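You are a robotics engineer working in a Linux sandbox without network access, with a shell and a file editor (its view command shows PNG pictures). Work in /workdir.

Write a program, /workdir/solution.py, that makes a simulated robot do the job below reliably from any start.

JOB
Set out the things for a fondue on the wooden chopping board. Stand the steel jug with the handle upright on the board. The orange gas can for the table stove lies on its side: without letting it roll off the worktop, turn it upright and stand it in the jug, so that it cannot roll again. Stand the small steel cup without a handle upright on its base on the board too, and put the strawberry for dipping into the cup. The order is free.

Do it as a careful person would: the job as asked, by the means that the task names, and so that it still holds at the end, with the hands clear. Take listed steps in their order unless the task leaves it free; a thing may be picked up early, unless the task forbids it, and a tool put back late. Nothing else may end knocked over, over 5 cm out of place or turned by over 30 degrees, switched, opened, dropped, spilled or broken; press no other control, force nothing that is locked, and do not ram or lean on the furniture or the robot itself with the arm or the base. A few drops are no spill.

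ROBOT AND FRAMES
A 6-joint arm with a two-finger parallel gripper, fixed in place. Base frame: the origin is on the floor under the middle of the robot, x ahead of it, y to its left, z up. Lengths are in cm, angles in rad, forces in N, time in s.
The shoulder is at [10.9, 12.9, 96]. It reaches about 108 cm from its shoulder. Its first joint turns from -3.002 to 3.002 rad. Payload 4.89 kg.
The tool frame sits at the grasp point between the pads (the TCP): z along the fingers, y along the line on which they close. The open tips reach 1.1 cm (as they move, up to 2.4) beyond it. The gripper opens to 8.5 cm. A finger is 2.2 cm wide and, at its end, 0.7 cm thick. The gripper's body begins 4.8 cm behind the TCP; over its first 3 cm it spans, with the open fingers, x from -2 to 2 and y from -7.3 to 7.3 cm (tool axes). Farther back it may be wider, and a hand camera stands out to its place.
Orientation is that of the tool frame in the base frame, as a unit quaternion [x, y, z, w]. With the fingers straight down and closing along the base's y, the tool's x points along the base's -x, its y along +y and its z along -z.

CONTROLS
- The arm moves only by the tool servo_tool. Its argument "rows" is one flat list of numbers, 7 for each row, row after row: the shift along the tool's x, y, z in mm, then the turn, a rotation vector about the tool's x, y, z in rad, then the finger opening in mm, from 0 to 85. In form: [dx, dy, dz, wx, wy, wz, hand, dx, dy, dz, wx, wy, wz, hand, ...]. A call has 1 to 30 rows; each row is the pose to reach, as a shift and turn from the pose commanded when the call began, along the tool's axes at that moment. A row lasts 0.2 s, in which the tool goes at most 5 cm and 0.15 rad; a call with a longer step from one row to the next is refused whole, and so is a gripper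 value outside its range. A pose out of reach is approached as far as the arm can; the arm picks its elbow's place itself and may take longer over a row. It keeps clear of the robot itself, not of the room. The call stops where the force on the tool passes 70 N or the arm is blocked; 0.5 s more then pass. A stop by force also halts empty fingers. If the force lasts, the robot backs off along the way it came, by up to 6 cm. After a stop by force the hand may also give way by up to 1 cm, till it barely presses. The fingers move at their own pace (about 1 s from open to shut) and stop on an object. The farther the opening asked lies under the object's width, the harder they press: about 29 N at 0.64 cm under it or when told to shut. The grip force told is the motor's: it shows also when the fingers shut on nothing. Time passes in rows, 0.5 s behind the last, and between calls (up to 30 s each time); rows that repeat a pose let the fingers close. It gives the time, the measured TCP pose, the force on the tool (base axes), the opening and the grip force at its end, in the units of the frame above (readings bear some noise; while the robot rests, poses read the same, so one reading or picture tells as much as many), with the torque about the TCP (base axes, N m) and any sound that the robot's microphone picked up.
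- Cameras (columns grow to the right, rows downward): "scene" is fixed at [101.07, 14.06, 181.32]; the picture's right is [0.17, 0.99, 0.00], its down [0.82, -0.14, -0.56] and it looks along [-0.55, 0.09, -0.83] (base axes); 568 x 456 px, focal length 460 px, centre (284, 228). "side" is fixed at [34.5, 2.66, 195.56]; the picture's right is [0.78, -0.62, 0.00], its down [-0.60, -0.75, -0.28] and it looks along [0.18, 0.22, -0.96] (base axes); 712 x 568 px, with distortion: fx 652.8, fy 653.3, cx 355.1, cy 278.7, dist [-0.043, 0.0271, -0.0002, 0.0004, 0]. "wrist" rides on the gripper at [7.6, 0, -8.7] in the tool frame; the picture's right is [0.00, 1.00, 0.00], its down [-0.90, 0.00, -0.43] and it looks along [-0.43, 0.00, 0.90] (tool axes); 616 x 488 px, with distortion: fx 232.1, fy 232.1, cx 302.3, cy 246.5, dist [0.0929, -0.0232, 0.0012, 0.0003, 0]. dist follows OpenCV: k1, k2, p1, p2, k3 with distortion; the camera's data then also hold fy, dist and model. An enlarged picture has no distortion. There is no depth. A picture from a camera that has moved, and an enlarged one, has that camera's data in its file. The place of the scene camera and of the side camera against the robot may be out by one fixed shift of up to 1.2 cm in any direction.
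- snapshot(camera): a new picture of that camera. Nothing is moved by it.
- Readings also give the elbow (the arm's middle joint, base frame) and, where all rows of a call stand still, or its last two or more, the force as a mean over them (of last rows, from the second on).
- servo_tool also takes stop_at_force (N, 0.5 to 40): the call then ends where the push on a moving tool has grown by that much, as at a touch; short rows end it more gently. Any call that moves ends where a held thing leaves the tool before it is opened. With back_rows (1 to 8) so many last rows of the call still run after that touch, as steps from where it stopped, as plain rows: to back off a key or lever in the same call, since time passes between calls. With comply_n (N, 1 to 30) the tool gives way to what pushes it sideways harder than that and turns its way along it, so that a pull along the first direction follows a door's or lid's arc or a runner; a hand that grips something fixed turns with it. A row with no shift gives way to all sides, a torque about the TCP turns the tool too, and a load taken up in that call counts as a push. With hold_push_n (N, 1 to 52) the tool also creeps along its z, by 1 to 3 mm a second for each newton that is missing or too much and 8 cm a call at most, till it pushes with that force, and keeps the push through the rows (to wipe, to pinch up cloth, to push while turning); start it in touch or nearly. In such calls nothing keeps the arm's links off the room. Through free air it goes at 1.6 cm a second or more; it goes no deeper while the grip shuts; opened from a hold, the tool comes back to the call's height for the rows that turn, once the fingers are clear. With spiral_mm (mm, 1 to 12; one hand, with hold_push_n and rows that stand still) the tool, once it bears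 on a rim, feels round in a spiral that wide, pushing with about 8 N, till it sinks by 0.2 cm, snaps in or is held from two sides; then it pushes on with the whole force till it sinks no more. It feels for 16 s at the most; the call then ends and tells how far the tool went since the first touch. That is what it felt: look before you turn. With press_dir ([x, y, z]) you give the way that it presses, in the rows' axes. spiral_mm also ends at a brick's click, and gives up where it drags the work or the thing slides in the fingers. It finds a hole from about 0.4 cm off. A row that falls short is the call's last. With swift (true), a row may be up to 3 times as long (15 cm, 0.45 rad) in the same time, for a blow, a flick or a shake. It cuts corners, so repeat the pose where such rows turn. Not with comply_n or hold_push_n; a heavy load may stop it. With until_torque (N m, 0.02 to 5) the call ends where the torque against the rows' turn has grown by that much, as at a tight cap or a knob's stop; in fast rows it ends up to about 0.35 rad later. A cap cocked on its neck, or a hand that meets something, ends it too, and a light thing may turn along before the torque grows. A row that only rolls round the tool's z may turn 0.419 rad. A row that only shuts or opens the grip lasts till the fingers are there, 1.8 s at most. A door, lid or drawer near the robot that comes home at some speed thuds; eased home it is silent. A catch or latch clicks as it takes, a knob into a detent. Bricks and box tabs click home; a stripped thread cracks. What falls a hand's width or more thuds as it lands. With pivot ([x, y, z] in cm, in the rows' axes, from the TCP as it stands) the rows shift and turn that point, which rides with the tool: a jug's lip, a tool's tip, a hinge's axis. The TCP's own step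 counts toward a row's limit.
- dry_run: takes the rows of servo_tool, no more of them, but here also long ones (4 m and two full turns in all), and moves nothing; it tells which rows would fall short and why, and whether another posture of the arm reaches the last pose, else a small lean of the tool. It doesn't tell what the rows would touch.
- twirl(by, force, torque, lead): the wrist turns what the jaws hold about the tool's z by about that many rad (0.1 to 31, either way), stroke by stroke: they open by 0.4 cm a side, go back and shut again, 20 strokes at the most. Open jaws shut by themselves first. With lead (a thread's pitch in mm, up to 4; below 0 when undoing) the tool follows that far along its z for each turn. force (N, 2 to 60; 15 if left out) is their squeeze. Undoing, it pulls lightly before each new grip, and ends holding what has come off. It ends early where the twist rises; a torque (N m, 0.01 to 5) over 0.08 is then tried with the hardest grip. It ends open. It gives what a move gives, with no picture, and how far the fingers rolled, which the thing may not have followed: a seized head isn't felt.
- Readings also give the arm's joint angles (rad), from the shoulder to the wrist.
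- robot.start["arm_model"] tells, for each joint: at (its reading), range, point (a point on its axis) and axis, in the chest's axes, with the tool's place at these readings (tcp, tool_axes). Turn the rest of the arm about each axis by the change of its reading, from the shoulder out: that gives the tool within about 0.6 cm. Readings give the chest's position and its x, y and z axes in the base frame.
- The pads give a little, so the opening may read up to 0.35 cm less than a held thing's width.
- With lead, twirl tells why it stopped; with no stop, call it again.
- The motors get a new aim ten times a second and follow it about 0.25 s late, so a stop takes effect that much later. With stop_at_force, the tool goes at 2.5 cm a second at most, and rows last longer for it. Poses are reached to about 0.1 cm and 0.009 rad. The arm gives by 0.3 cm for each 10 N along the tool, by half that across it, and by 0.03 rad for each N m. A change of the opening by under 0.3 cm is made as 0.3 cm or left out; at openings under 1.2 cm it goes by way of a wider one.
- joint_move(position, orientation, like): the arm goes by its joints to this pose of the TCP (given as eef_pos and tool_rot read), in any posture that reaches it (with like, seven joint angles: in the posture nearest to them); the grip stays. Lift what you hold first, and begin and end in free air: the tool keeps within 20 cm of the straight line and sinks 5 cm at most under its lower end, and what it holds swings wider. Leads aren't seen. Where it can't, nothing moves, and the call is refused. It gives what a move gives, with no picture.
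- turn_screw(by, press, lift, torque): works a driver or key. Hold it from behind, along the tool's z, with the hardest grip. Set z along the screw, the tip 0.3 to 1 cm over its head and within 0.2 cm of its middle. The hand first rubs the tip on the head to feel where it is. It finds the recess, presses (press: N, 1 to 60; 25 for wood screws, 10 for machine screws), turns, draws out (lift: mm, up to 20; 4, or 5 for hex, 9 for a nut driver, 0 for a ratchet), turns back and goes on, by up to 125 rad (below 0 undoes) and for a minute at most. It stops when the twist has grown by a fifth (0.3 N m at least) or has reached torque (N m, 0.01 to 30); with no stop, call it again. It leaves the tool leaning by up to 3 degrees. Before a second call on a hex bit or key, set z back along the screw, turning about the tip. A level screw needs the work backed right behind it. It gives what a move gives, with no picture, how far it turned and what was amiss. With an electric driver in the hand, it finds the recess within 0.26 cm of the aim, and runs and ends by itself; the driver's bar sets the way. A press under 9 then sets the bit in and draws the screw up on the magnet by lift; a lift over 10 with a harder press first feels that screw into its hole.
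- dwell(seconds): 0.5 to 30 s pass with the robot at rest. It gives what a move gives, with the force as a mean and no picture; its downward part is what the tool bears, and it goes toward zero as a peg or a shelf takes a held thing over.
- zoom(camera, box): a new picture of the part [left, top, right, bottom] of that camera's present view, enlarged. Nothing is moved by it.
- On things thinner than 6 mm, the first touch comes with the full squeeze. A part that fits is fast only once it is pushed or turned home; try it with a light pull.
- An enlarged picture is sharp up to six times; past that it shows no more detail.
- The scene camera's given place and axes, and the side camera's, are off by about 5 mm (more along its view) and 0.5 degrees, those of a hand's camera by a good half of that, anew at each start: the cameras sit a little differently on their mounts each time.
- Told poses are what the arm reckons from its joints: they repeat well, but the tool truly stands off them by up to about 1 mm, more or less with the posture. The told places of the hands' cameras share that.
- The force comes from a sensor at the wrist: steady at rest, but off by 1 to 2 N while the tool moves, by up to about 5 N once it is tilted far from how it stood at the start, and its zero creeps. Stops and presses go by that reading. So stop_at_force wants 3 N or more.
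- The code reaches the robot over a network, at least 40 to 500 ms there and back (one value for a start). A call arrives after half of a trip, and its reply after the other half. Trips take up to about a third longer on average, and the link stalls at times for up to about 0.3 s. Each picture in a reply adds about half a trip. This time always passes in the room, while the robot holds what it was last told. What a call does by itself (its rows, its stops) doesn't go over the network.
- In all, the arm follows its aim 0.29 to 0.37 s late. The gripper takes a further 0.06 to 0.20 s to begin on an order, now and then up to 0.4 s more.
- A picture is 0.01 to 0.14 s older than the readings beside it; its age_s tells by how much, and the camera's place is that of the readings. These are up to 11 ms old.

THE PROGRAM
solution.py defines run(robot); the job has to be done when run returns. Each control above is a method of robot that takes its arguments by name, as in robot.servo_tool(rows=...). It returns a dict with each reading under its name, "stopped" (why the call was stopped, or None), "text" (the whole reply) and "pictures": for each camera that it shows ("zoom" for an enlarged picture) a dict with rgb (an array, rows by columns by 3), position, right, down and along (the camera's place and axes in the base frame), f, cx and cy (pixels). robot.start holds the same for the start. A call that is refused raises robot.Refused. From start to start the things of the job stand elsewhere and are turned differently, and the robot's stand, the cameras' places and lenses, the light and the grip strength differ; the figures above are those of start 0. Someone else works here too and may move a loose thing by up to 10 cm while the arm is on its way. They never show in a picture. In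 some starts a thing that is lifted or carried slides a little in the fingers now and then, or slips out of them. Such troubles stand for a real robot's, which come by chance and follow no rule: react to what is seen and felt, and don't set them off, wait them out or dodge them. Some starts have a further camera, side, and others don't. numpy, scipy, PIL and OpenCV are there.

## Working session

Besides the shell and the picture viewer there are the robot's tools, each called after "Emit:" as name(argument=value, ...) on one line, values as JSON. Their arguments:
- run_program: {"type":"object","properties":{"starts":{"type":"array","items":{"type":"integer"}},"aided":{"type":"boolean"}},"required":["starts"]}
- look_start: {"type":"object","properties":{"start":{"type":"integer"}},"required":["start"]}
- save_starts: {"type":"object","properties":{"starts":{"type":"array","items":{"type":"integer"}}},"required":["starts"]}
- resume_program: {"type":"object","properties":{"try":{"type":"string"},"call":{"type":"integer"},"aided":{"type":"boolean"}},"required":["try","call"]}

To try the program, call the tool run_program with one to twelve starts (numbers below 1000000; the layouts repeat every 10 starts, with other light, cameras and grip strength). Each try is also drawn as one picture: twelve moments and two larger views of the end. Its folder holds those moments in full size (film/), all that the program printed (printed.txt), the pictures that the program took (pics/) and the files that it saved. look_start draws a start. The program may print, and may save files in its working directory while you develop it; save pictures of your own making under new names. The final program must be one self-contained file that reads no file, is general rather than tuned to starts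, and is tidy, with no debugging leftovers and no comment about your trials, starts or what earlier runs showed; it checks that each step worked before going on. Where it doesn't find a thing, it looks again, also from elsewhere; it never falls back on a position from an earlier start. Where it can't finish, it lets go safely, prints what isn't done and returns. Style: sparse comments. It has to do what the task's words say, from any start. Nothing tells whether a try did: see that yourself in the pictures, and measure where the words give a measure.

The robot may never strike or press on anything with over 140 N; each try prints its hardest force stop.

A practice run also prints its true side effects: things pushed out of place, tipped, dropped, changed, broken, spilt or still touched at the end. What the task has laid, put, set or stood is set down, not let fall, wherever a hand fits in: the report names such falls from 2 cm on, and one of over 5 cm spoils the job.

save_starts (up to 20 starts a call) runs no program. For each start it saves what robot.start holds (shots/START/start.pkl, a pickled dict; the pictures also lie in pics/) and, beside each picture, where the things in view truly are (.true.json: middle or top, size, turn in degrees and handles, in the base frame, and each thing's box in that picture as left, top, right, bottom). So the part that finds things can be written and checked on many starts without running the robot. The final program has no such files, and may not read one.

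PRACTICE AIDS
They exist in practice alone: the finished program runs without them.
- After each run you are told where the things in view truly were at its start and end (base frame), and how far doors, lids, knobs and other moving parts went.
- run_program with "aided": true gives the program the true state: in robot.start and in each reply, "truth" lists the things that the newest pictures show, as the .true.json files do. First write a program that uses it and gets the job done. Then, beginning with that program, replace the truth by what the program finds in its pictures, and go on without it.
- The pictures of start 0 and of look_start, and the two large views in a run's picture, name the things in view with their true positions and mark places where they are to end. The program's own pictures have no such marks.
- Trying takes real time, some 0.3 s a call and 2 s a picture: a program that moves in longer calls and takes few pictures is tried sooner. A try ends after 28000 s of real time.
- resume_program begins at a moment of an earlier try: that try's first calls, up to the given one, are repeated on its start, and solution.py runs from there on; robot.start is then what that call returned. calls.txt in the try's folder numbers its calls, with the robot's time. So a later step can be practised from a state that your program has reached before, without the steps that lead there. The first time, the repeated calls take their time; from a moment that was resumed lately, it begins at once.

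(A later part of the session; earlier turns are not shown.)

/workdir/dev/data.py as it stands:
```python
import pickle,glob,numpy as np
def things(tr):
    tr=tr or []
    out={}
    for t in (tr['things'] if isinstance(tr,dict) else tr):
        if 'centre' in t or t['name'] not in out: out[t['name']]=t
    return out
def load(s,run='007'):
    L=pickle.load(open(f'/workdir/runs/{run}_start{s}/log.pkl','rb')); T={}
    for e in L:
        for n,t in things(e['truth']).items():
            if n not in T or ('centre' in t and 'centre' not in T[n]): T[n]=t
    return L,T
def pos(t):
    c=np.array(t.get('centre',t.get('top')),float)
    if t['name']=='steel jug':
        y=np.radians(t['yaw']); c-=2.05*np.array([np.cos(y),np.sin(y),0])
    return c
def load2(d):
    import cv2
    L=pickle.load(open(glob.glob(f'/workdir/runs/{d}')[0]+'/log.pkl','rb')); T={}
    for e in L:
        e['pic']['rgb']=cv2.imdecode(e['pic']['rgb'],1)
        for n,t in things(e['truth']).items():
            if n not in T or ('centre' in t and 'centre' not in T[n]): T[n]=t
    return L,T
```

Emit:
run_program(starts=[33,34,45,42,43,44,46,47,48,49], aided=true)

```text
start 33: the program ran to its end; ended at 328 s after 189 calls; force stops 0; side effects: none; picture: runs/025_start33/film.png
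truly, at the start (base frame, cm): steel jug middle [73.8, 30.3, 96.5], turned -144.0 degrees; chopping board top [31.1, 35.9, 92.9], turned -43.0 degrees; butane cartridge middle [51.3, 46.1, 93.7], turned 45.0 degrees; jug top [75.5, 31.6, 90.9], turned -144.0 degrees; steel cup middle [83.3, 20.3, 94.4], turned 148.0 degrees; strawberry middle [57.7, 5.8, 91.5], turned 125.0 degrees; chopping board middle [31.1, 35.9, 91.7], turned -43.0 degrees
truly, at the end (base frame, cm): steel jug middle [32.0, 41.8, 99.0], turned -146.0 degrees; chopping board top [31.1, 35.9, 92.9], turned -43.0 degrees; butane cartridge middle [33.5, 42.9, 102.6], turned 178.0 degrees; jug top [33.7, 42.9, 93.4], turned -146.0 degrees; steel cup middle [39.7, 27.8, 96.9], turned 148.0 degrees; strawberry middle [39.7, 27.8, 94.4], turned 133.0 degrees; chopping board middle [31.1, 35.9, 91.7], turned -43.0 degrees
Setback: the can is not in the fingers.
Setback: the can is not in the fingers.
Setback: the can is not in the fingers.

start 34: the program crashed; ended at 976 s after 600 calls; force stops 0; side effects: strawberry is still touched; picture: runs/025_start34/film.png
truly, at the start (base frame, cm): steel jug middle [71.6, 21.6, 96.5], turned 141.0 degrees; chopping board top [33.0, 36.4, 92.9], turned -33.0 degrees; butane cartridge middle [52.9, 54.6, 93.7], turned 45.0 degrees; steel cup middle [66.4, 8.6, 94.4], turned 126.0 degrees; strawberry middle [50.1, -2.8, 91.5], turned -125.0 degrees
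truly, at the end (base frame, cm): steel jug middle [32.5, 43.7, 99.0], turned 144.0 degrees; chopping board top [33.0, 36.4, 92.9], turned -33.0 degrees; butane cartridge middle [34.1, 42.4, 102.6], turned 171.0 degrees; jug top [34.2, 42.5, 93.4], turned 144.0 degrees; steel cup middle [22.1, 36.5, 96.9], turned -105.0 degrees; strawberry middle [48.5, -4.9, 96.5], turned -5.0 degrees; top island spatula drawer middle [60.1, 21.9, 69.4], slid to 0.0 (shut 0.0, open 61.0)
truly, parts that move: top island spatula drawer slides from 0 (shut) to 610 (open) mm: 0 at the start, 0 to 0 on the way, 0 at the end
Setback: the fingers did not get around the can.
Setback: the cup is not in the fingers.
Setback: the cup is out of sight.
Setback: the fingers did not get around the can.
Setback: the fingers did not get around the can.
Setback: no clear way for the hand.
Setback: no clear way for the hand.
Setback: no clear way for the hand.
Setback: no clear way for the hand.
Setback: no clear way for the hand.
Traceback (most recent call last):
  File "solution.py", line 1706, in run
    try: _run(_Robot(robot))
         ~~~~^^^^^^^^^^^^^^^
  File "solution.py", line 1653, in run
    job.carry_out()
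    ~~~~~~~~~~~~~^^
  File "solution.py", line 1628, in carry_out
    self.withdraw()
    ~~~~~~~~~~~~~^^
  File "solution.py", line 1374, in withdraw
    self.recover()
    ~~~~~~~~~~~~^^
  File "solution.py", line 1684, in g
    try: r = f(s, *a, **k)
             ~^^^^^^^^^^^^
  File "solution.py", line 1362, in recover
    self.travel(load.way_out[-1])
    ~~~~~~~~~~~^^^^^^^^^^^^^^^^^^
  File "solution.py", line 1684, in g
    try: r = f(s, *a, **k)
             ~^^^^^^^^^^^^
  File "solution.py", line 1102, in travel
    self.check_hold()
    ~~~~~~~~~~~~~~~^^
  File "solution.py", line 1301, in check_hold
    if not self.holds():
           ~~~~~~~~~~^^
  File "solution.py", line 1684, in g
    try: r = f(s, *a, **k)
             ~^^^^^^^^^^^^
  File "solution.py", line 1295, in holds
    view, centre = self.arm.look(), self.arm.position + self.arm.axes @ self.load.balls[0, :3]
                   ~~~~~~~~~~~~~^^
  File "solution.py", line 992, in look
    picture = self.robot.snapshot(camera="wrist")["pictures"]["wrist"]
              ~~~~~~~~~~~~~~~~~~~^^^^^^^^^^^^^^^^
  File "solution.py", line 1670, in call
    if s.n > 600 or _tm.time() - s.t0 > 3000: raise RuntimeError('watchdog')
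                                              ^^^^^^^^^^^^^^^^^^^^^^^^^^^^^^
RuntimeError: watchdog

start 45: the program ran to its end; ended at 252 s after 141 calls; force stops 0; side effects: none; picture: runs/025_start45/film.png
truly, at the start (base frame, cm): steel jug middle [71.7, 30.7, 96.5], turned 45.0 degrees; chopping board top [32.4, 37.3, 92.9], turned 130.0 degrees; butane cartridge middle [49.5, 55.6, 93.7], turned 45.0 degrees; jug top [70.2, 29.2, 90.9], turned 45.0 degrees; steel cup middle [71.8, -0.7, 94.4], turned -58.0 degrees; strawberry middle [60.8, -2.9, 91.5], turned -92.0 degrees
truly, at the end (base frame, cm): steel jug middle [36.3, 43.0, 99.0], turned -16.0 degrees; chopping board top [32.4, 37.3, 92.9], turned 130.0 degrees; butane cartridge middle [34.3, 43.7, 102.6], turned 110.0 degrees; jug top [34.3, 43.6, 93.4], turned -16.0 degrees; steel cup middle [39.9, 28.1, 96.9], turned -68.0 degrees; strawberry middle [40.1, 27.8, 94.4], turned -75.0 degrees; chopping board middle [32.4, 37.3, 91.7], turned 130.0 degrees; sesame oil bottle middle [66.0, 50.4, 102.0], turned -106.0 degrees

start 42: the program ran to its end; ended at 227 s after 135 calls; force stops 0; side effects: none; picture: runs/025_start42/film.png
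truly, at the start (base frame, cm): steel jug middle [58.6, 46.9, 96.5], turned 80.0 degrees; chopping board top [28.2, 38.4, 92.9], turned -50.0 degrees; butane cartridge middle [49.5, 65.0, 93.7], turned 45.0 degrees; jug top [58.2, 44.9, 90.9], turned 80.0 degrees; steel cup middle [73.7, 16.3, 94.4], turned 73.0 degrees; strawberry middle [55.1, 25.1, 91.5], turned -73.0 degrees; chopping board middle [28.2, 38.4, 91.7], turned -50.0 degrees
truly, at the end (base frame, cm): steel jug middle [30.5, 45.8, 99.0], turned 110.0 degrees; chopping board top [28.2, 38.4, 92.9], turned -50.0 degrees; butane cartridge middle [31.2, 44.0, 102.6], turned -149.0 degrees; jug top [31.2, 43.9, 93.4], turned 110.0 degrees; steel cup middle [35.9, 29.3, 96.9], turned 75.0 degrees; strawberry middle [36.0, 29.1, 94.4], turned -71.0 degrees; chopping board middle [28.2, 38.4, 91.7], turned -50.0 degrees
truly, parts that move: top island spatula drawer slides from 0 (shut) to 610 (open) mm: 0 at the start, 0 to 0 on the way, 0 at the end

start 43: the program ran to its end; ended at 226 s after 114 calls; force stops 0; side effects: none; picture: runs/025_start43/film.png
truly, at the start (base frame, cm): steel jug middle [73.8, 30.3, 96.5], turned -144.0 degrees; chopping board top [31.1, 35.9, 92.9], turned -43.0 degrees; butane cartridge middle [51.3, 46.1, 93.7], turned 45.0 degrees; jug top [75.5, 31.6, 90.9], turned -144.0 degrees; steel cup middle [83.3, 20.3, 94.4], turned 148.0 degrees; strawberry middle [57.7, 5.8, 91.5], turned 125.0 degrees
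truly, at the end (base frame, cm): steel jug middle [32.0, 41.6, 99.0], turned -145.0 degrees; chopping board top [31.1, 35.9, 92.9], turned -43.0 degrees; butane cartridge middle [33.6, 43.0, 102.6], turned 165.0 degrees; jug top [33.7, 42.8, 93.4], turned -145.0 degrees; steel cup middle [39.9, 27.8, 96.9], turned 147.0 degrees; strawberry middle [40.1, 27.9, 94.4], turned 124.0 degrees; chopping board middle [31.1, 35.9, 91.7], turned -43.0 degrees
truly, parts that move: top island spatula drawer slides from 0 (shut) to 610 (open) mm: 0 at the start, 0 to 0 on the way, 0 at the end

start 44: the program ran to its end; ended at 255 s after 121 calls; force stops 0; side effects: none; picture: runs/025_start44/film.png
truly, at the start (base frame, cm): steel jug middle [71.6, 21.6, 96.5], turned 141.0 degrees; chopping board top [33.0, 36.4, 92.9], turned -33.0 degrees; butane cartridge middle [52.9, 54.6, 93.7], turned 45.0 degrees; jug top [73.2, 20.3, 90.9], turned 141.0 degrees; steel cup middle [66.4, 8.6, 94.4], turned 126.0 degrees; strawberry middle [50.1, -2.8, 91.5], turned -125.0 degrees; chopping board middle [33.0, 36.4, 91.7], turned -33.0 degrees
truly, at the end (base frame, cm): steel jug middle [32.7, 43.8, 99.0], turned 141.0 degrees; chopping board top [33.0, 36.4, 92.9], turned -33.0 degrees; butane cartridge middle [34.3, 42.8, 102.6], turned -150.0 degrees; jug top [34.3, 42.5, 93.4], turned 141.0 degrees; steel cup middle [43.1, 29.9, 96.9], turned 127.0 degrees; strawberry middle [43.1, 29.6, 94.4], turned -123.0 degrees; chopping board middle [33.0, 36.4, 91.7], turned -33.0 degrees; sesame oil bottle middle [69.4, 49.4, 102.0], turned -106.0 degrees

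start 46: the program ran to its end; ended at 236 s after 135 calls; force stops 0; side effects: none; picture: runs/025_start46/film.png
truly, at the start (base frame, cm): steel jug middle [89.5, 29.4, 96.5], turned 45.0 degrees; chopping board top [44.9, 37.1, 92.9], turned -18.0 degrees; butane cartridge middle [67.4, 54.3, 93.7], turned 45.0 degrees; jug top [88.0, 27.9, 90.9], turned 45.0 degrees; steel cup middle [88.7, 8.3, 94.4], turned 59.0 degrees; strawberry middle [67.7, 7.1, 91.5], turned -89.0 degrees
truly, at the end (base frame, cm): steel jug middle [44.0, 45.3, 99.0], turned 100.0 degrees; chopping board top [44.9, 37.1, 92.9], turned -18.0 degrees; butane cartridge middle [44.3, 43.3, 102.6], turned 151.0 degrees; jug top [44.3, 43.2, 93.4], turned 100.0 degrees; steel cup middle [56.4, 34.3, 96.9], turned 72.0 degrees; strawberry middle [56.6, 34.0, 94.4], turned -87.0 degrees; chopping board middle [44.9, 37.1, 91.7], turned -18.0 degrees; sesame oil bottle middle [83.8, 49.1, 102.0], turned -106.0 degrees
truly, parts that move: top island spatula drawer slides from 0 (shut) to 610 (open) mm: 0 at the start, 0 to 0 on the way, 0 at the end

start 47: the program ran to its end; ended at 204 s after 129 calls; force stops 0; side effects: none; picture: runs/025_start47/film.png
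truly, at the start (base frame, cm): steel jug middle [83.4, 10.7, 96.5], turned -144.0 degrees; chopping board top [40.9, 36.5, 92.9], turned 136.0 degrees; butane cartridge middle [50.1, 56.1, 93.7], turned 45.0 degrees; jug top [85.1, 12.0, 90.9], turned -144.0 degrees; steel cup middle [67.0, 11.6, 94.4], turned -37.0 degrees; strawberry middle [50.7, 9.6, 91.5], turned 131.0 degrees; chopping board middle [40.9, 36.5, 91.7], turned 136.0 degrees; sesame oil bottle middle [66.5, 51.0, 102.0], turned -106.0 degrees
truly, at the end (base frame, cm): steel jug middle [41.1, 42.6, 99.0], turned -143.0 degrees; chopping board top [40.9, 36.5, 92.9], turned 136.0 degrees; butane cartridge middle [42.8, 43.9, 102.6], turned 90.0 degrees; jug top [42.8, 43.8, 93.4], turned -143.0 degrees; steel cup middle [49.4, 28.3, 96.9], turned -37.0 degrees; strawberry middle [49.2, 28.4, 94.4], turned 137.0 degrees; chopping board middle [40.9, 36.5, 91.7], turned 136.0 degrees; sesame oil bottle middle [66.5, 51.0, 102.0], turned -106.0 degrees; soy sauce bottle middle [77.1, 48.9, 100.5], turned -100.0 degrees
truly, parts that move: top island spatula drawer slides from 0 (shut) to 610 (open) mm: 0 at the start, 0 to 0 on the way, 0 at the end

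start 48: the program ran to its end; ended at 232 s after 128 calls; force stops 0; side effects: none; picture: runs/025_start48/film.png
truly, at the start (base frame, cm): steel jug middle [63.7, 29.8, 96.5], turned 45.0 degrees; chopping board top [30.0, 33.0, 92.9], turned -37.0 degrees; butane cartridge middle [41.6, 54.7, 93.7], turned 45.0 degrees; jug top [62.3, 28.4, 90.9], turned 45.0 degrees; steel cup middle [67.2, 13.6, 94.4], turned -10.0 degrees; strawberry middle [53.1, -5.4, 91.5], turned 46.0 degrees; sea salt canister middle [80.7, 29.8, 96.5], turned -106.0 degrees
truly, at the end (base frame, cm): steel jug middle [32.8, 39.5, 99.0], turned -14.0 degrees; chopping board top [30.0, 33.0, 92.9], turned -37.0 degrees; butane cartridge middle [30.8, 39.4, 102.6], turned 29.0 degrees; jug top [30.7, 40.0, 93.4], turned -14.0 degrees; steel cup middle [39.7, 26.0, 96.9], turned -9.0 degrees; strawberry middle [39.5, 26.0, 94.4], turned 111.0 degrees; chopping board middle [30.0, 33.0, 91.7], turned -37.0 degrees; sesame oil bottle middle [58.0, 49.6, 102.0], turned -106.0 degrees; soy sauce bottle middle [68.6, 47.5, 100.5], turned -100.0 degrees

start 49: the program ran to its end; ended at 255 s after 146 calls; force stops 0; side effects: none; picture: runs/025_start49/film.png
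truly, at the start (base frame, cm): steel jug middle [88.5, 16.0, 96.5], turned -26.0 degrees; chopping board top [40.8, 34.7, 92.9], turned -22.0 degrees; butane cartridge middle [61.5, 60.5, 93.7], turned 45.0 degrees; jug top [86.7, 16.9, 90.9], turned -26.0 degrees; steel cup middle [67.7, 4.9, 94.4], turned -47.0 degrees; strawberry middle [78.9, -7.2, 91.5], turned -70.0 degrees
truly, at the end (base frame, cm): steel jug middle [41.6, 41.2, 99.0], turned -20.0 degrees; chopping board top [40.8, 34.7, 92.9], turned -22.0 degrees; butane cartridge middle [39.5, 42.0, 102.6], turned 30.0 degrees; jug top [39.6, 41.9, 93.4], turned -20.0 degrees; steel cup middle [52.0, 30.3, 96.9], turned -53.0 degrees; strawberry middle [52.3, 30.2, 94.4], turned -68.0 degrees; chopping board middle [40.8, 34.7, 91.7], turned -22.0 degrees; sesame oil bottle middle [78.0, 55.4, 102.0], turned -106.0 degrees
truly, parts that move: top island spatula drawer slides from 0 (shut) to 610 (open) mm: 0 at the start, 0 to 0 on the way, 0 at the end
Setback: the cup is not in the fingers.
```

```bash
cd /workdir; grep -v "fit " runs/025_start34/log.txt | grep -v "^  #" | cut -c1-260 | head -330
```

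```text
> travel [30.64, 41.19, 135.36, 1.03, 0.0] [w6 c1]
< travel None
> travel [46.51, 25.73, 135.36, 0.57, 0.0] [w9 c1]
< travel None
> travel [53.75, 4.79, 135.36, 0.1, 0.0] [w13 c1]
< travel None
> travel [73.65, 6.79, 135.36, 0.1, 0.25] [w17 c1]
< travel None
> travel [63.4, 36.45, 135.36, 0.57, 0.25] [w22 c1]
< travel None
> travel [40.91, 58.35, 135.36, 1.03, 0.25] [w28 c1]
< travel None
> take_stock [w35 c1]
< take_stock ({'jug': V([72.87 20.23 90.93] h141), 'can': Can(base=array([46.18, 60.86, 94.06]), axis=array([ 0.71, -0.71,  0.01])), 'cup': V([66.09  8.47 90.86] hNone), 'berry': Berry(centre=array([50.05, -2.76, 92.26]), angle=np.float64(-1.4058712971638354))
> calibrate [w40 c5]
> travel [30.23, 29.74, 101.36, 1.18, 0.0] [w40 c5]
< travel None
< calibrate (Board(centre=array([32.99, 36.41, 93.07]), angle=np.float64(2.5676203251910428)), array([-0.1 ,  0.13,  0.34]), array([ 0.06,  0.14, -0.06]))
> take_stock [w50 c5]
< take_stock ({'jug': V([73.16 20.36 90.56] h141), 'can': Can(base=array([46.31, 61.06, 93.73]), axis=array([ 0.71, -0.71,  0.01])), 'cup': V([66.32  8.62 90.57] hNone), 'berry': Berry(centre=array([50.27, -2.74, 91.97]), angle=np.float64(-1.4040280766281739))
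> home_in jug [w54 c8]
> travel [76.4, 17.12, 113.26, 0.79, 0.0] [w54 c8]
< travel None
> sight jug [w61 c8]
< sight (0.13308768555199363, V([73.24 20.25 90.59] h141))
> travel [76.48, 17.01, 106.79, 0.79, 0.0] [w63 c8]
< travel None
> sight jug [w65 c8]
< sight (0.05638181428457358, V([73.27 20.29 90.59] h141))
> sight jug [w76 c9]
< sight (0.03168678636733894, V([73.29 20.29 90.61] h141))
< home_in Grasp(pose=array([ 76.51,  17.06, 100.59,   0.79,   0.  ]), opening=3.2, widths=(0.15, 1.7), depth=4.7, way=array([0., 0., 1.]), final=True)
> take jug [w80 c9]
> holds [w80 c9]
< holds True
> holds [w88 c9]
< holds True
< take None
> set_on_board [w88 c9]
> travel [36.95, 39.83, 105.55, 0.79, 0.0] [w88 c9]
> holds [w107 c9]
< holds True
< travel None
> lower [36.95, 39.83, 103.05, 0.79, -0.0] 2.8 [w107 c9]
> holds [w113 c9]
< holds True
< lower None
> let_go [0.0, 0.0, 1.0] [w113 c9]
< let_go None
> sight jug [w121 c9]
< sight (0.7735813532075951, V([34.32 42.57 93.05] h141))
< set_on_board None
> home_in can [w122 c9]
> travel [56.22, 51.17, 107.34, -0.78, -0.44] [w123 c9]
< travel None
> sight can [w127 c9]
< sight (0.1754838440623495, Can(base=array([46.47, 61.05, 93.71]), axis=array([ 0.71, -0.71,  0.  ])))
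> travel [56.4, 51.18, 100.77, -0.78, -0.45] [w129 c10]
< travel None
> sight can [w133 c10]
< sight (7.939447692518336, Can(base=array([51.91, 55.28, 93.82]), axis=array([ 0.7 , -0.71,  0.  ])))
> travel [56.84, 50.3, 107.64, -0.79, 0.0] [w135 c10]
< travel None
> sight can [w138 c10]
< sight (0.04641389278750639, Can(base=array([51.9 , 55.3 , 93.87]), axis=array([ 0.7 , -0.71,  0.  ])))
> travel [56.83, 50.33, 101.18, -0.79, 0.0] [w140 c11]
< travel None
> sight can [w143 c11]
< sight (0.061846355080787084, Can(base=array([51.92, 55.26, 93.88]), axis=array([ 0.7 , -0.71, -0.  ])))
> sight can [w153 c11]
< sight (0.09078350999527944, Can(base=array([51.87, 55.26, 93.73]), axis=array([ 0.71, -0.71,  0.  ])))
< home_in Grasp(pose=array([56.84, 50.29, 94.15, -0.79,  0.  ]), opening=7.7, widths=(5.85, 6.95), depth=5.5, way=array([0., 0., 1.]), final=False)
> take can [w158 c11]
> holds [w158 c11]
< holds True
> holds [w162 c11]
< holds True
< take None
> set_on_board [w162 c11]
> travel [40.93, 29.34, 99.16, 0.26, 0.0] [w164 c13]
> holds [w176 c13]
< holds True
< travel None
> lower [40.93, 29.34, 96.66, 0.26, -0.0] 2.8 [w176 c13]
> holds [w182 c13]
< holds True
< lower None
> let_go [0.0, 0.0, 1.0] [w182 c13]
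< let_go None
> sight can [w190 c13]
< sight (0.17469552038275257, Can(base=array([34.2 , 27.66, 96.29]), axis=array([ 0.97,  0.26, -0.  ])))
< set_on_board None
> home_in can [w192 c13]
> travel [47.73, 31.28, 109.75, 0.26, -0.55] [w192 c13]
< travel None
> sight can [w195 c14]
< sight (0.14156461528114667, Can(base=array([34.13, 27.59, 96.12]), axis=array([0.97, 0.26, 0.  ])))
> travel [47.66, 31.2, 103.19, 0.26, -0.55] [w197 c14]
< travel None
> sight can [w199 c14]
< sight (0.02661504418703048, Can(base=array([34.13, 27.6 , 96.11]), axis=array([0.97, 0.26, 0.  ])))
> sight can [w210 c14]
< sight (0.7289893869540602, Can(base=array([34.83, 27.75, 96.25]), axis=array([ 0.97,  0.26, -0.  ])))
> sight can [w214 c14]
< sight (0.6965457648316338, Can(base=array([34.15, 27.62, 96.14]), axis=array([0.97, 0.26, 0.  ])))
> sight can [w224 c15]
< sight (0.6746212995455587, Can(base=array([34.8 , 27.78, 96.26]), axis=array([ 0.97,  0.26, -0.  ])))
> sight can [w228 c15]
< sight (0.7103335961852956, Can(base=array([34.12, 27.59, 96.13]), axis=array([0.97, 0.26, 0.  ])))
> sight can [w238 c15]
< sight (0.812592333100983, Can(base=array([34.91, 27.77, 96.26]), axis=array([ 0.97,  0.26, -0.  ])))
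> sight can [w243 c15]
< sight (0.7879607927082082, Can(base=array([34.15, 27.59, 96.12]), axis=array([0.97, 0.26, 0.  ])))
> sight can [w252 c15]
< sight (0.7647996728036097, Can(base=array([34.89, 27.77, 96.27]), axis=array([ 0.97,  0.26, -0.  ])))
> sight can [w256 c16]
< sight (0.754883768566408, Can(base=array([34.16, 27.61, 96.11]), axis=array([0.97, 0.26, 0.  ])))
> sight can [w266 c16]
< sight (0.7034943482161132, Can(base=array([34.83, 27.77, 96.28]), axis=array([ 0.97,  0.26, -0.  ])))
> sight can [w270 c16]
< sight (0.6885428715972577, Can(base=array([34.17, 27.6 , 96.13]), axis=array([0.97, 0.26, 0.  ])))
> sight can [w280 c16]
< sight (0.9387339517533814, Can(base=array([35.08, 27.82, 96.26]), axis=array([ 0.97,  0.26, -0.  ])))
> sight can [w284 c16]
< sight (0.9664297039129341, Can(base=array([34.14, 27.6 , 96.14]), axis=array([0.97, 0.26, 0.  ])))
> sight can [w294 c17]
< sight (0.7795663007812439, Can(base=array([34.9 , 27.78, 96.24]), axis=array([ 0.97,  0.26, -0.  ])))
> sight can [w297 c17]
< sight (0.7666977266453052, Can(base=array([34.16, 27.6 , 96.13]), axis=array([0.97, 0.26, 0.  ])))
> sight can [w307 c17]
< sight (0.6712471212313892, Can(base=array([34.81, 27.74, 96.24]), axis=array([ 0.97,  0.26, -0.  ])))
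> sight can [w310 c17]
< sight (0.6687175588011706, Can(base=array([34.16, 27.58, 96.14]), axis=array([0.97, 0.26, 0.  ])))
< home_in SETBACK the fingers did not get around the can
> recover [w311 c17]
< recover None
> travel [27.21, 45.28, 135.07, 1.13, 0.0] [w318 c17]
< travel None
> travel [45.3, 30.9, 135.07, 0.67, 0.0] [w324 c17]
< travel None
> travel [54.99, 9.93, 135.07, 0.2, 0.0] [w329 c17]
< travel None
> travel [74.59, 13.91, 135.07, 0.2, 0.25] [w335 c17]
< travel None
> travel [61.02, 43.27, 135.07, 0.67, 0.25] [w340 c17]
< travel None
> travel [35.69, 63.39, 135.07, 1.13, 0.25] [w346 c17]
< travel None
> take_stock [w351 c17]
< take_stock ({'jug': V([34.17 42.52 93.08] h141), 'can': Can(base=array([34.08, 27.63, 96.26]), axis=array([ 0.97,  0.26, -0.  ])), 'cup': V([66.36  8.62 90.53] hNone), 'berry': Berry(centre=array([50.11, -2.47, 91.97]), angle=np.float64(-1.3016542539932292))
> home_in cup [w355 c21]
> travel [66.36, 8.62, 107.43, 0.26, 0.0] [w355 c21]
< travel None
> sight cup [w366 c21]
< sight (0.05270179778725885, V([66.39  8.59 90.56] hNone))
> travel [66.39, 8.59, 100.96, 0.26, 0.0] [w368 c21]
< travel None
> sight cup [w370 c21]
< sight (0.08807130918520378, V([66.46  8.56 90.61] hNone))
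> sight cup [w377 c21]
< sight (0.06236508677911396, V([66.51  8.52 90.61] hNone))
< home_in Grasp(pose=array([66.46,  8.56, 97.61,  0.26,  0.  ]), opening=8.5, widths=(5.8, 7.5), depth=1.9000000000000001, way=array([0., 0., 1.]), final=True)
> take cup [w381 c21]
> holds [w381 c21]
< holds True
> holds [w385 c21]
< holds True
< take None
> set_on_board [w385 c21]
> travel [27.17, 33.04, 102.57, 0.26, 0.0] [w385 c22]
heard: thud
stopped in row 16: the held thing left the tool; the commanded pose is now the measured one
> holds [w393 c22]
< holds False
< travel SETBACK the cup is not in the fingers
< set_on_board SETBACK the cup is not in the fingers
> recover [w393 c22]
> holds [w393 c22]
< holds False
< recover None
> travel [33.39, 36.95, 135.07, 0.93, 0.0] [w399 c22]
< travel None
> travel [47.08, 20.68, 135.07, 0.47, 0.0] [w408 c22]
< travel None
> travel [51.99, 0.0, 135.07, 0.0, 0.0] [w414 c22]
< travel None
> travel [71.99, 0.0, 135.07, 0.0, 0.25] [w420 c22]
< travel None
> travel [64.94, 29.67, 135.07, 0.47, 0.25] [w425 c22]
< travel None
> travel [45.31, 53.01, 135.07, 0.93, 0.25] [w431 c22]
< travel None
> take_stock [w439 c22]
< take_stock ({'jug': V([34.2  42.53 93.06] h141), 'can': Can(base=array([34.05, 27.64, 96.27]), axis=array([ 0.97,  0.26, -0.  ])), 'cup': Tipped(shape=Shape(rim=3.47, foot=2.8, height=7.8), centre=array([67.06,  0.33, 93.73]), axis=array([ 0.34, -0.93,  0.1 
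> home_in cup [w448 c31]
> travel [69.28, -5.68, 105.46, 1.92, 0.7] [w448 c31]
< travel None
> sight cup [w475 c31]
< sight (0.8224185785643627, Tipped(shape=Shape(rim=3.47, foot=2.8, height=7.8), centre=array([67.45, -0.4 , 93.79]), axis=array([ 0.37, -0.92,  0.1 ]), roll=None))
> travel [69.84, -6.34, 99.01, 1.95, 0.7] [w477 c32]
< travel None
> sight cup [w480 c32]
< sight (4.238874138979287, V([63.25 -0.47 90.47] hNone))
> travel [63.25, -0.47, 107.37, 1.05, 0.0] [w482 c32]
< travel None
> sight cup [w488 c32]
< sight (None, V([63.25 -0.47 90.47] hNone))
< home_in SETBACK the cup is out of sight
> recover [w490 c32]
< recover None
> travel [30.59, 41.21, 135.07, 1.03, 0.0] [w497 c32]
< travel None
> travel [46.5, 25.75, 135.07, 0.57, 0.0] [w506 c32]
< travel None
> travel [53.75, 4.79, 135.07, 0.1, 0.0] [w512 c32]
< travel None
> travel [73.65, 6.79, 135.07, 0.1, 0.25] [w520 c32]
< travel None
> travel [63.37, 36.48, 135.07, 0.57, 0.25] [w527 c32]
< travel None
> travel [40.85, 58.39, 135.07, 1.03, 0.25] [w535 c32]
< travel None
> take_stock [w542 c32]
< take_stock ({'jug': V([34.17 42.5  93.09] h141), 'can': Can(base=array([34.07, 27.62, 96.3 ]), axis=array([ 0.97,  0.26, -0.  ])), 'cup': Tipped(shape=Shape(rim=3.47, foot=2.8, height=7.8), centre=array([67.04,  0.34, 93.75]), axis=array([ 0.34, -0.93,  0.1 
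> home_in can [w550 c40]
> travel [47.59, 31.26, 109.74, 0.26, -0.55] [w550 c40]
< travel None
> sight can [w580 c40]
< sight (0.1329893434757393, Can(base=array([34.14, 27.62, 96.1 ]), axis=array([0.97, 0.26, 0.01])))
> travel [47.67, 31.23, 103.18, 0.26, -0.54] [w582 c41]
< travel None
> sight can [w585 c41]
< sight (0.022857249364132463, Can(base=array([34.16, 27.62, 96.13]), axis=array([0.97, 0.26, 0.  ])))
> sight can [w602 c41]
< sight (0.7804517066589141, Can(base=array([34.92, 27.79, 96.27]), axis=array([ 0.97,  0.26, -0.  ])))
> sight can [w609 c41]
< sight (0.7782634242871957, Can(base=array([34.16, 27.61, 96.14]), axis=array([0.97, 0.26, 0.  ])))
> sight can [w630 c41]
< sight (0.7171796987844572, Can(base=array([34.86, 27.76, 96.27]), axis=array([ 0.97,  0.26, -0.  ])))
> sight can [w637 c41]
< sight (0.7294962530539575, Can(base=array([34.15, 27.61, 96.13]), axis=array([0.97, 0.26, 0.  ])))
> sight can [w651 c42]
< sight (0.7966341545033944, Can(base=array([34.92, 27.78, 96.27]), axis=array([ 0.97,  0.26, -0.  ])))
> sight can [w656 c42]
< sight (0.7894449093180924, Can(base=array([34.16, 27.61, 96.13]), axis=array([0.97, 0.26, 0.  ])))
> sight can [w671 c42]
< sight (0.6738781854709267, Can(base=array([34.82, 27.73, 96.25]), axis=array([ 0.97,  0.26, -0.  ])))
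> sight can [w677 c42]
< sight (0.6820098623494935, Can(base=array([34.15, 27.58, 96.15]), axis=array([0.97, 0.26, 0.  ])))
> sight can [w692 c43]
< sight (0.8011034621140193, Can(base=array([34.93, 27.76, 96.25]), axis=array([ 0.97,  0.26, -0.  ])))
> sight can [w696 c43]
< sight (0.8114716701562774, Can(base=array([34.14, 27.6 , 96.13]), axis=array([0.97, 0.26, 0.  ])))
> sight can [w710 c43]
< sight (0.7750204340062241, Can(base=array([34.9 , 27.74, 96.26]), axis=array([ 0.97,  0.26, -0.  ])))
> sight can [w715 c43]
< sight (0.7793082844063991, Can(base=array([34.14, 27.6 , 96.11]), axis=array([0.97, 0.26, 0.  ])))
> sight can [w731 c44]
< sight (0.7882101956297812, Can(base=array([34.9 , 27.78, 96.27]), axis=array([ 0.97,  0.26, -0.  ])))
> sight can [w736 c44]
< sight (0.766124042959159, Can(base=array([34.16, 27.61, 96.14]), axis=array([0.97, 0.26, 0.  ])))
> sight can [w751 c44]
< sight (0.7422510753247371, Can(base=array([34.88, 27.78, 96.26]), axis=array([ 0.97,  0.26, -0.  ])))
> sight can [w755 c44]
< sight (0.7396208069838002, Can(base=array([34.17, 27.58, 96.13]), axis=array([0.97, 0.26, 0.  ])))
< home_in SETBACK the fingers did not get around the can
> recover [w757 c44]
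< recover None
> travel [27.21, 45.28, 135.07, 1.13, 0.0] [w769 c44]
< travel None
> travel [45.3, 30.9, 135.07, 0.67, 0.0] [w777 c45]
< travel None
> travel [54.99, 9.93, 135.07, 0.2, 0.0] [w783 c45]
< travel None
> travel [74.59, 13.91, 135.07, 0.2, 0.25] [w789 c45]
< travel None
> travel [61.02, 43.27, 135.07, 0.67, 0.25] [w796 c45]
< travel None
> travel [35.69, 63.39, 135.07, 1.13, 0.25] [w805 c45]
< travel None
> take_stock [w813 c45]
< take_stock ({'jug': V([34.17 42.53 93.08] h141), 'can': Can(base=array([34.07, 27.64, 96.25]), axis=array([ 0.97,  0.26, -0.  ])), 'cup': Tipped(shape=Shape(rim=3.47, foot=2.8, height=7.8), centre=array([67.06,  0.36, 93.76]), axis=array([ 0.34, -0.93,  0.1 
> home_in can [w821 c53]
> travel [47.59, 31.29, 109.7, 0.26, -0.55] [w821 c53]
< travel None
> sight can [w843 c53]
< sight (0.13445251071385544, Can(base=array([34.15, 27.6 , 96.08]), axis=array([0.97, 0.26, 0.01])))
> travel [47.67, 31.2, 103.16, 0.26, -0.54] [w845 c53]
< travel None
> sight can [w848 c53]
< sight (0.026499960968394003, Can(base=array([34.12, 27.6 , 96.13]), axis=array([0.97, 0.26, 0.  ])))
> sight can [w862 c54]
< sight (0.7364637239675177, Can(base=array([34.84, 27.75, 96.26]), axis=array([ 0.97,  0.26, -0.  ])))
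> sight can [w867 c54]
< sight (0.7037105021169123, Can(base=array([34.15, 27.61, 96.14]), axis=array([0.97, 0.26, 0.  ])))
> sight can [w882 c54]
< sight (0.7735434628589669, Can(base=array([34.9 , 27.78, 96.28]), axis=array([ 0.97,  0.26, -0.  ])))
> sight can [w887 c54]
< sight (0.7819107032807866, Can(base=array([34.14, 27.63, 96.13]), axis=array([0.97, 0.26, 0.  ])))
> sight can [w902 c55]
< sight (0.75128976524108, Can(base=array([34.88, 27.77, 96.27]), axis=array([ 0.97,  0.26, -0.  ])))
> sight can [w907 c55]
< sight (0.7501430559718293, Can(base=array([34.15, 27.6 , 96.1 ]), axis=array([0.97, 0.26, 0.01])))
> sight can [w921 c55]
< sight (0.7355487260836977, Can(base=array([34.87, 27.75, 96.25]), axis=array([ 0.97,  0.26, -0.  ])))
> sight can [w925 c55]
< sight (0.7587590340206365, Can(base=array([34.13, 27.6 , 96.14]), axis=array([0.97, 0.26, 0.  ])))
> sight can [w938 c56]
< sight (0.747503993435975, Can(base=array([34.85, 27.74, 96.27]), axis=array([ 0.97,  0.26, -0.  ])))
> sight can [w943 c56]
< sight (0.7447029549528623, Can(base=array([34.13, 27.59, 96.13]), axis=array([0.97, 0.26, 0.  ])))
> sight can [w956 c56]
< sight (0.7002982952712811, Can(base=array([34.81, 27.75, 96.23]), axis=array([ 0.97,  0.26, -0.  ])))
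> sight can [w961 c56]
< sight (0.6761798793198759, Can(base=array([34.15, 27.6 , 96.11]), axis=array([0.97, 0.26, 0.  ])))
> sight can [w974 c57]
< sight (0.8222477443534002, Can(base=array([34.95, 27.79, 96.25]), axis=array([ 0.97,  0.26, -0.  ])))
> sight can [w979 c57]
< sight (0.8331993644129767, Can(base=array([34.14, 27.6 , 96.11]), axis=array([0.97, 0.26, 0.  ])))
> sight can [w991 c57]
< sight (0.7820756689563567, Can(base=array([34.9 , 27.78, 96.26]), axis=array([ 0.97,  0.26, -0.  ])))
> sight can [w997 c57]
< sight (0.7794241688857827, Can(base=array([34.14, 27.61, 96.13]), axis=array([0.97, 0.26, 0.  ])))
< home_in SETBACK the fingers did not get around the can
> recover [w998 c57]
< recover None
> travel [33.39, 36.95, 135.07, 0.93, 0.0] [w1008 c57]
< travel None
> travel [47.08, 20.68, 135.07, 0.47, 0.0] [w1015 c57]
< travel None
```

View /workdir/runs/025_start34/film.png

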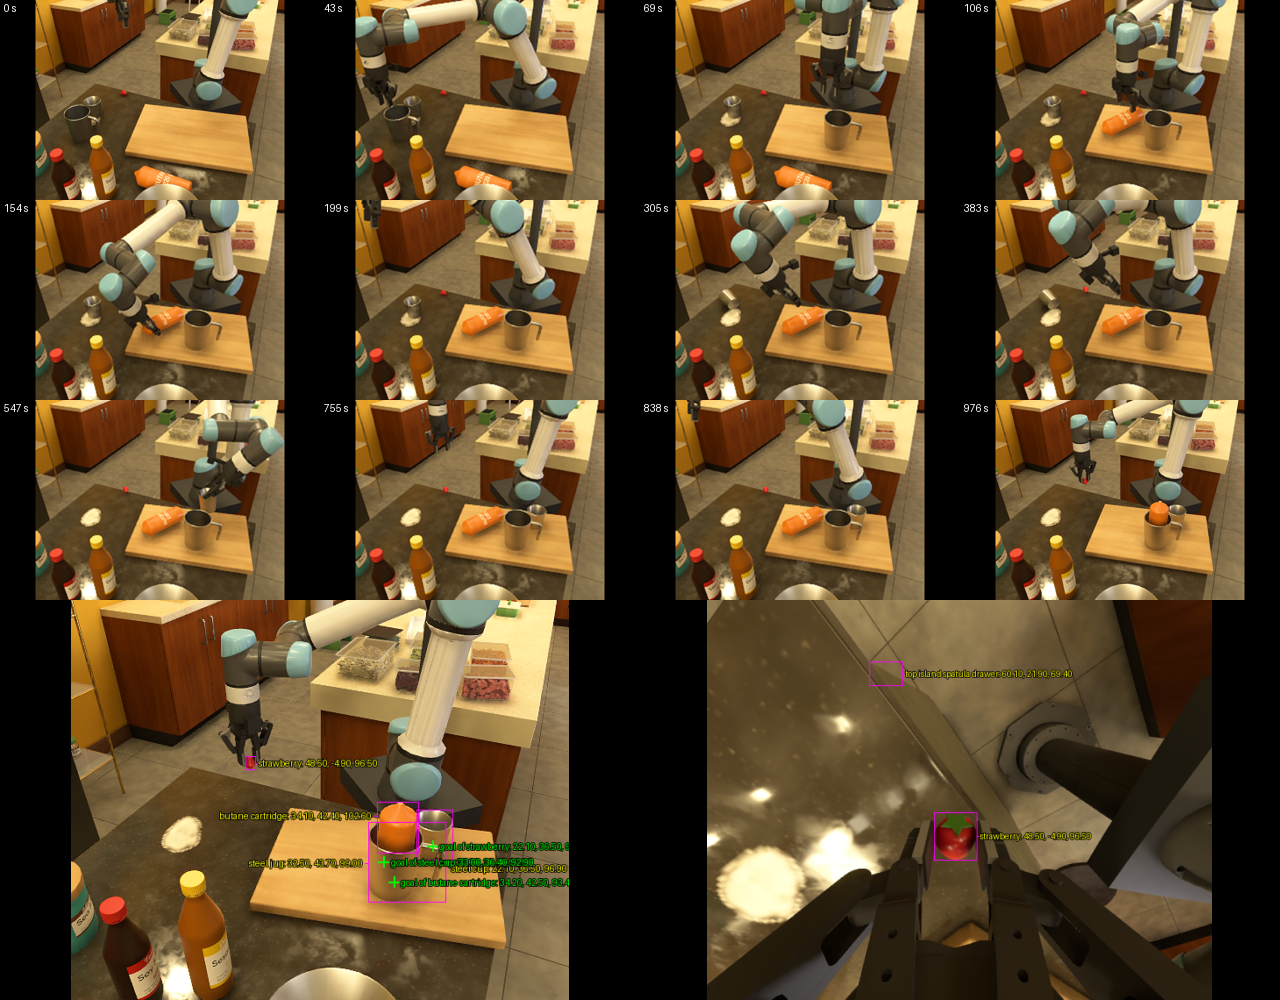

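```bash
cd /workdir; grep -v "fit " runs/025_start34/log.txt | grep -v "^  #" | grep -v "^< travel None\|^> sight\|^> holds\|135.07" | cut -c1-250 | sed -n '150,300p'; cat dev/t1.py
```

```text
> travel [47.67, 31.2, 103.16, 0.26, -0.54] [w845 c53]
< sight (0.026499960968394003, Can(base=array([34.12, 27.6 , 96.13]), axis=array([0.97, 0.26, 0.  ])))
< sight (0.7364637239675177, Can(base=array([34.84, 27.75, 96.26]), axis=array([ 0.97,  0.26, -0.  ])))
< sight (0.7037105021169123, Can(base=array([34.15, 27.61, 96.14]), axis=array([0.97, 0.26, 0.  ])))
< sight (0.7735434628589669, Can(base=array([34.9 , 27.78, 96.28]), axis=array([ 0.97,  0.26, -0.  ])))
< sight (0.7819107032807866, Can(base=array([34.14, 27.63, 96.13]), axis=array([0.97, 0.26, 0.  ])))
< sight (0.75128976524108, Can(base=array([34.88, 27.77, 96.27]), axis=array([ 0.97,  0.26, -0.  ])))
< sight (0.7501430559718293, Can(base=array([34.15, 27.6 , 96.1 ]), axis=array([0.97, 0.26, 0.01])))
< sight (0.7355487260836977, Can(base=array([34.87, 27.75, 96.25]), axis=array([ 0.97,  0.26, -0.  ])))
< sight (0.7587590340206365, Can(base=array([34.13, 27.6 , 96.14]), axis=array([0.97, 0.26, 0.  ])))
< sight (0.747503993435975, Can(base=array([34.85, 27.74, 96.27]), axis=array([ 0.97,  0.26, -0.  ])))
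< sight (0.7447029549528623, Can(base=array([34.13, 27.59, 96.13]), axis=array([0.97, 0.26, 0.  ])))
< sight (0.7002982952712811, Can(base=array([34.81, 27.75, 96.23]), axis=array([ 0.97,  0.26, -0.  ])))
< sight (0.6761798793198759, Can(base=array([34.15, 27.6 , 96.11]), axis=array([0.97, 0.26, 0.  ])))
< sight (0.8222477443534002, Can(base=array([34.95, 27.79, 96.25]), axis=array([ 0.97,  0.26, -0.  ])))
< sight (0.8331993644129767, Can(base=array([34.14, 27.6 , 96.11]), axis=array([0.97, 0.26, 0.  ])))
< sight (0.7820756689563567, Can(base=array([34.9 , 27.78, 96.26]), axis=array([ 0.97,  0.26, -0.  ])))
< sight (0.7794241688857827, Can(base=array([34.14, 27.61, 96.13]), axis=array([0.97, 0.26, 0.  ])))
< home_in SETBACK the fingers did not get around the can
> recover [w998 c57]
< recover None
> take_stock [w1045 c58]
< take_stock ({'jug': V([34.19 42.54 93.07] h144), 'can': Can(base=array([34.05, 27.65, 96.22]), axis=array([ 0.97,  0.26, -0.  ])), 'cup': Tipped(shape=Shape(rim=3.47, foot=2.8, height=7.8), centre=array([67.04,  0.33, 93.74]), axis=array([ 0.34, -0
> home_in cup [w1053 c65]
> travel [69.22, -5.69, 105.46, 1.92, 0.7] [w1053 c65]
< sight (0.8683642608575839, Tipped(shape=Shape(rim=3.47, foot=2.8, height=7.8), centre=array([67.43, -0.44, 93.79]), axis=array([ 0.37, -0.92,  0.1 ]), roll=None))
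> travel [69.79, -6.4, 99.01, 1.95, 0.7] [w1080 c66]
< sight (1.545360914297899, Tipped(shape=Shape(rim=3.47, foot=2.8, height=7.8), centre=array([67.98, -1.89, 93.77]), axis=array([ 0.4 , -0.91,  0.11]), roll=None))
> travel [70.56, -7.74, 99.01, 1.99, 0.69] [w1087 c66]
< sight (0.05027514276232277, Tipped(shape=Shape(rim=3.47, foot=2.8, height=7.8), centre=array([68.02, -1.92, 93.77]), axis=array([ 0.39, -0.91,  0.11]), roll=None))
< sight (None, Tipped(shape=Shape(rim=3.47, foot=2.8, height=7.8), centre=array([68.02, -1.92, 93.77]), axis=array([ 0.39, -0.91,  0.11]), roll=None))
< home_in Grasp(pose=array([68.89, -3.98, 94.01,  1.97,  0.69]), opening=8.5, widths=(5.8, 7.5), depth=5.0, way=array([ 0.25, -0.59,  0.77]), final=True)
> take cup [w1119 c67]
< holds True
< holds True
< take None
> set_on_board [w1125 c67]
> travel [22.18, 36.25, 101.72, 2.5, -0.77] [w1126 c67]
< holds True
> lower [22.18, 36.25, 99.22, 2.5, -0.77] 2.8 [w1155 c67]
< holds True
< holds True
< holds True
< lower None
> let_go [-0.56, 0.42, 0.71] [w1162 c67]
< let_go None
< sight (0.3232158219586534, V([22.2  36.57 93.04] hNone))
< set_on_board None
> home_in berry [w1171 c67]
> travel [48.38, -4.9, 103.77, 1.59, 0.0] [w1171 c68]
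< sight (0.5290329089987718, Berry(centre=array([48.32, -5.43, 91.97]), angle=np.float64(-1.4242553588687665)))
> travel [48.32, -5.43, 97.27, 1.72, 0.0] [w1179 c68]
< sight (0.1361431994800933, Berry(centre=array([48.4 , -5.54, 91.97]), angle=np.float64(-1.4173295538659503)))
< sight (0.061254769708781104, Berry(centre=array([48.45, -5.57, 91.97]), angle=np.float64(-1.4557400810092485)))
< home_in Grasp(pose=array([48.4 , -5.54, 93.77,  1.72,  0.  ]), opening=4.6, widths=None, depth=2.0, way=array([0., 0., 1.]), final=np.True_)
> gauge_berry [w1190 c68]
< gauge_berry [-1.38, 1.28]
> pinch 2.67 [w1194 c68]
< pinch None
> take berry [w1214 c68]
< holds True
< holds True
< take None
> put_into_cup [w1220 c68]
< put_into_cup SETBACK no clear way for the hand
> recover [w1220 c68]
< holds True
> travel [48.48, -5.6, 98.83, 1.72, -0.0] [w1222 c68]
< holds True
> let_go [0.0, 0.0, 1.0] [w1235 c68]
< let_go None
< recover None
> take_stock [w1290 c68]
< take_stock ({'jug': V([34.17 42.49 93.11] h144), 'can': Can(base=array([34.07, 27.63, 96.29]), axis=array([ 0.97,  0.26, -0.  ])), 'cup': V([22.07 36.59 93.05] hNone), 'berry': Berry(centre=array([48.34, -4.73, 91.97]), angle=np.float64(-1.52646070
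> home_in berry [w1292 c71]
> travel [48.34, -4.73, 103.77, 1.62, 0.0] [w1292 c71]
< sight (0.5455077275964527, Berry(centre=array([48.31, -5.28, 91.97]), angle=np.float64(-1.4146321965386466)))
> travel [48.31, -5.28, 97.27, 1.73, 0.0] [w1306 c72]
< sight (0.18424268659384951, Berry(centre=array([48.44, -5.41, 91.97]), angle=np.float64(-1.4132688702833507)))
< sight (0.05374181822183493, Berry(centre=array([48.48, -5.44, 91.97]), angle=np.float64(-1.4313679109048258)))
< home_in Grasp(pose=array([48.44, -5.41, 93.77,  1.73,  0.  ]), opening=4.6, widths=None, depth=2.0, way=array([0., 0., 1.]), final=np.True_)
> gauge_berry [w1319 c72]
< gauge_berry [-1.36, 1.3]
> pinch 2.67 [w1323 c72]
< pinch None
> take berry [w1341 c72]
< holds True
< holds True
< take None
> put_into_cup [w1350 c72]
< put_into_cup SETBACK no clear way for the hand
> recover [w1350 c72]
< holds True
> travel [48.46, -5.38, 98.74, 1.73, 0.01] [w1351 c72]
< holds True
> let_go [0.0, 0.0, 1.0] [w1365 c72]
< let_go None
< recover None
> take_stock [w1418 c72]
< take_stock ({'jug': V([34.17 42.54 93.08] h144), 'can': Can(base=array([34.07, 27.64, 96.28]), axis=array([ 0.97,  0.26, -0.  ])), 'cup': V([22.04 36.61 93.06] hNone), 'berry': Berry(centre=array([48.44, -4.66, 91.97]), angle=np.float64(-1.37105984
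> home_in berry [w1421 c75]
> travel [48.44, -4.66, 103.77, 1.77, 0.0] [w1421 c75]
< sight (0.5828845526338046, Berry(centre=array([48.41, -5.24, 91.97]), angle=np.float64(-1.4285625262039825)))
> travel [48.41, -5.24, 97.27, 1.71, 0.0] [w1434 c75]
< sight (0.13276142617716694, Berry(centre=array([48.49, -5.34, 91.97]), angle=np.float64(-1.4206677383975506)))
< sight (0.06868042300312296, Berry(centre=array([48.54, -5.39, 91.97]), angle=np.float64(-1.4521994042985034)))
< home_in Grasp(pose=array([48.49, -5.34, 93.77,  1.72,  0.  ]), opening=4.6, widths=None, depth=2.0, way=array([0., 0., 1.]), final=np.True_)
> gauge_berry [w1447 c76]
< gauge_berry [-1.41, 1.27]
> pinch 2.69 [w1452 c76]
< pinch None
> take berry [w1482 c76]
< holds True
< holds True
< take None
> put_into_cup [w1489 c76]
< put_into_cup SETBACK no clear way for the hand
> recover [w1489 c76]
< holds True
> travel [48.56, -5.35, 98.77, 1.72, -0.0] [w1490 c76]
< holds True
> let_go [0.0, 0.0, 1.0] [w1503 c76]
< let_go None
< recover None
> take_stock [w1555 c76]
< take_stock ({'jug': V([34.2  42.54 93.07] h144), 'can': Can(base=array([34.06, 27.64, 96.29]), axis=array([ 0.97,  0.26, -0.  ])), 'cup': V([22.08 36.58 93.09] hNone), 'berry': Berry(centre=array([48.41, -4.6 , 91.97]), angle=np.float64(-1.52577155
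> home_in berry [w1558 c80]
> travel [48.41, -4.6, 103.77, 1.62, 0.0] [w1558 c80]
< sight (0.5595912261946835, Berry(centre=array([48.37, -5.15, 91.97]), angle=np.float64(-1.4228363580723646)))
> travel [48.37, -5.15, 97.27, 1.72, 0.0] [w1576 c80]
< sight (0.13957645745156727, Berry(centre=array([48.46, -5.25, 91.97]), angle=np.float64(-1.4131315855938293)))
< sight (0.06728375778696863, Berry(centre=array([48.52, -5.3 , 91.97]), angle=np.float64(-1.4527201181754374)))
< home_in Grasp(pose=array([48.46, -5.25, 93.77,  1.73,  0.  ]), opening=4.6, widths=None, depth=2.0, way=array([0., 0., 1.]), final=np.True_)
> gauge_berry [w1587 c80]
< gauge_berry [-1.34, 1.33]
> pinch 2.68 [w1590 c80]
< pinch None
> take berry [w1607 c80]
< holds True
< holds True
< take None
> put_into_cup [w1614 c80]
< put_into_cup SETBACK no clear way for the hand
> recover [w1614 c80]
< holds True
> travel [48.51, -5.29, 98.75, 1.73, 0.0] [w1615 c80]
< holds True
> let_go [0.0, 0.0, 1.0] [w1627 c80]
< let_go None
< recover None
> take_stock [w1671 c81]
import sys,time; sys.path.insert(0,'/workdir/dev')
from data import *; from sheet import sheet
import glob,os
exec(''.join(open(f).read() for f in sorted(glob.glob('/workdir/src/*.py'))))
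def V(e,mount=None,block=True):
    v=View(e['pic'],placed(finger_balls(e['open']),e['p'],e['R']) if block else None)
    return v if mount is None else v.remount(mount)
def draw(v,pts,im=None,col=(0,255,0),k=2):
    if im is None: im=cv2.resize(v.rgb[...,::-1],None,fx=k,fy=k,interpolation=cv2.INTER_CUBIC)
    for p in v.project(pts): cv2.circle(im,(int(round((p[0]+.5)*k-.5)),int(round((p[1]+.5)*k-.5))),1,col,-1)
    return im
np.set_printoptions(precision=2,suppress=True,linewidth=200)
Vessel.__repr__ = lambda s: 'V(%s h%s)' % (np.round(s.foot, 2), None if s.votes is None else round(np.degrees(s.handle)))
def job_from(run):
    import pickle,re
    L,T=load2(run); s=int(run.split('start')[1])
    class R: start=pickle.load(open(f'/workdir/shots/{s%10}/start.pkl','rb'))
    job=Job(R); txt=open(f'/workdir/runs/{run}/log.txt').read()
    m=re.search(r'< calibrate \(Board\(centre=array\(\[(.*?)\]\), angle=np.float64\((.*?)\)',txt)
    job.scene=Scene(Board(np.array([float(x) for x in m[1].split(',')]),float(m[2])))
    job.arm.mount=L[9]['mount']
    job.take_stock([V(L[i],job.arm.mount) for i in range(1,7)])
    return job,L,T
```

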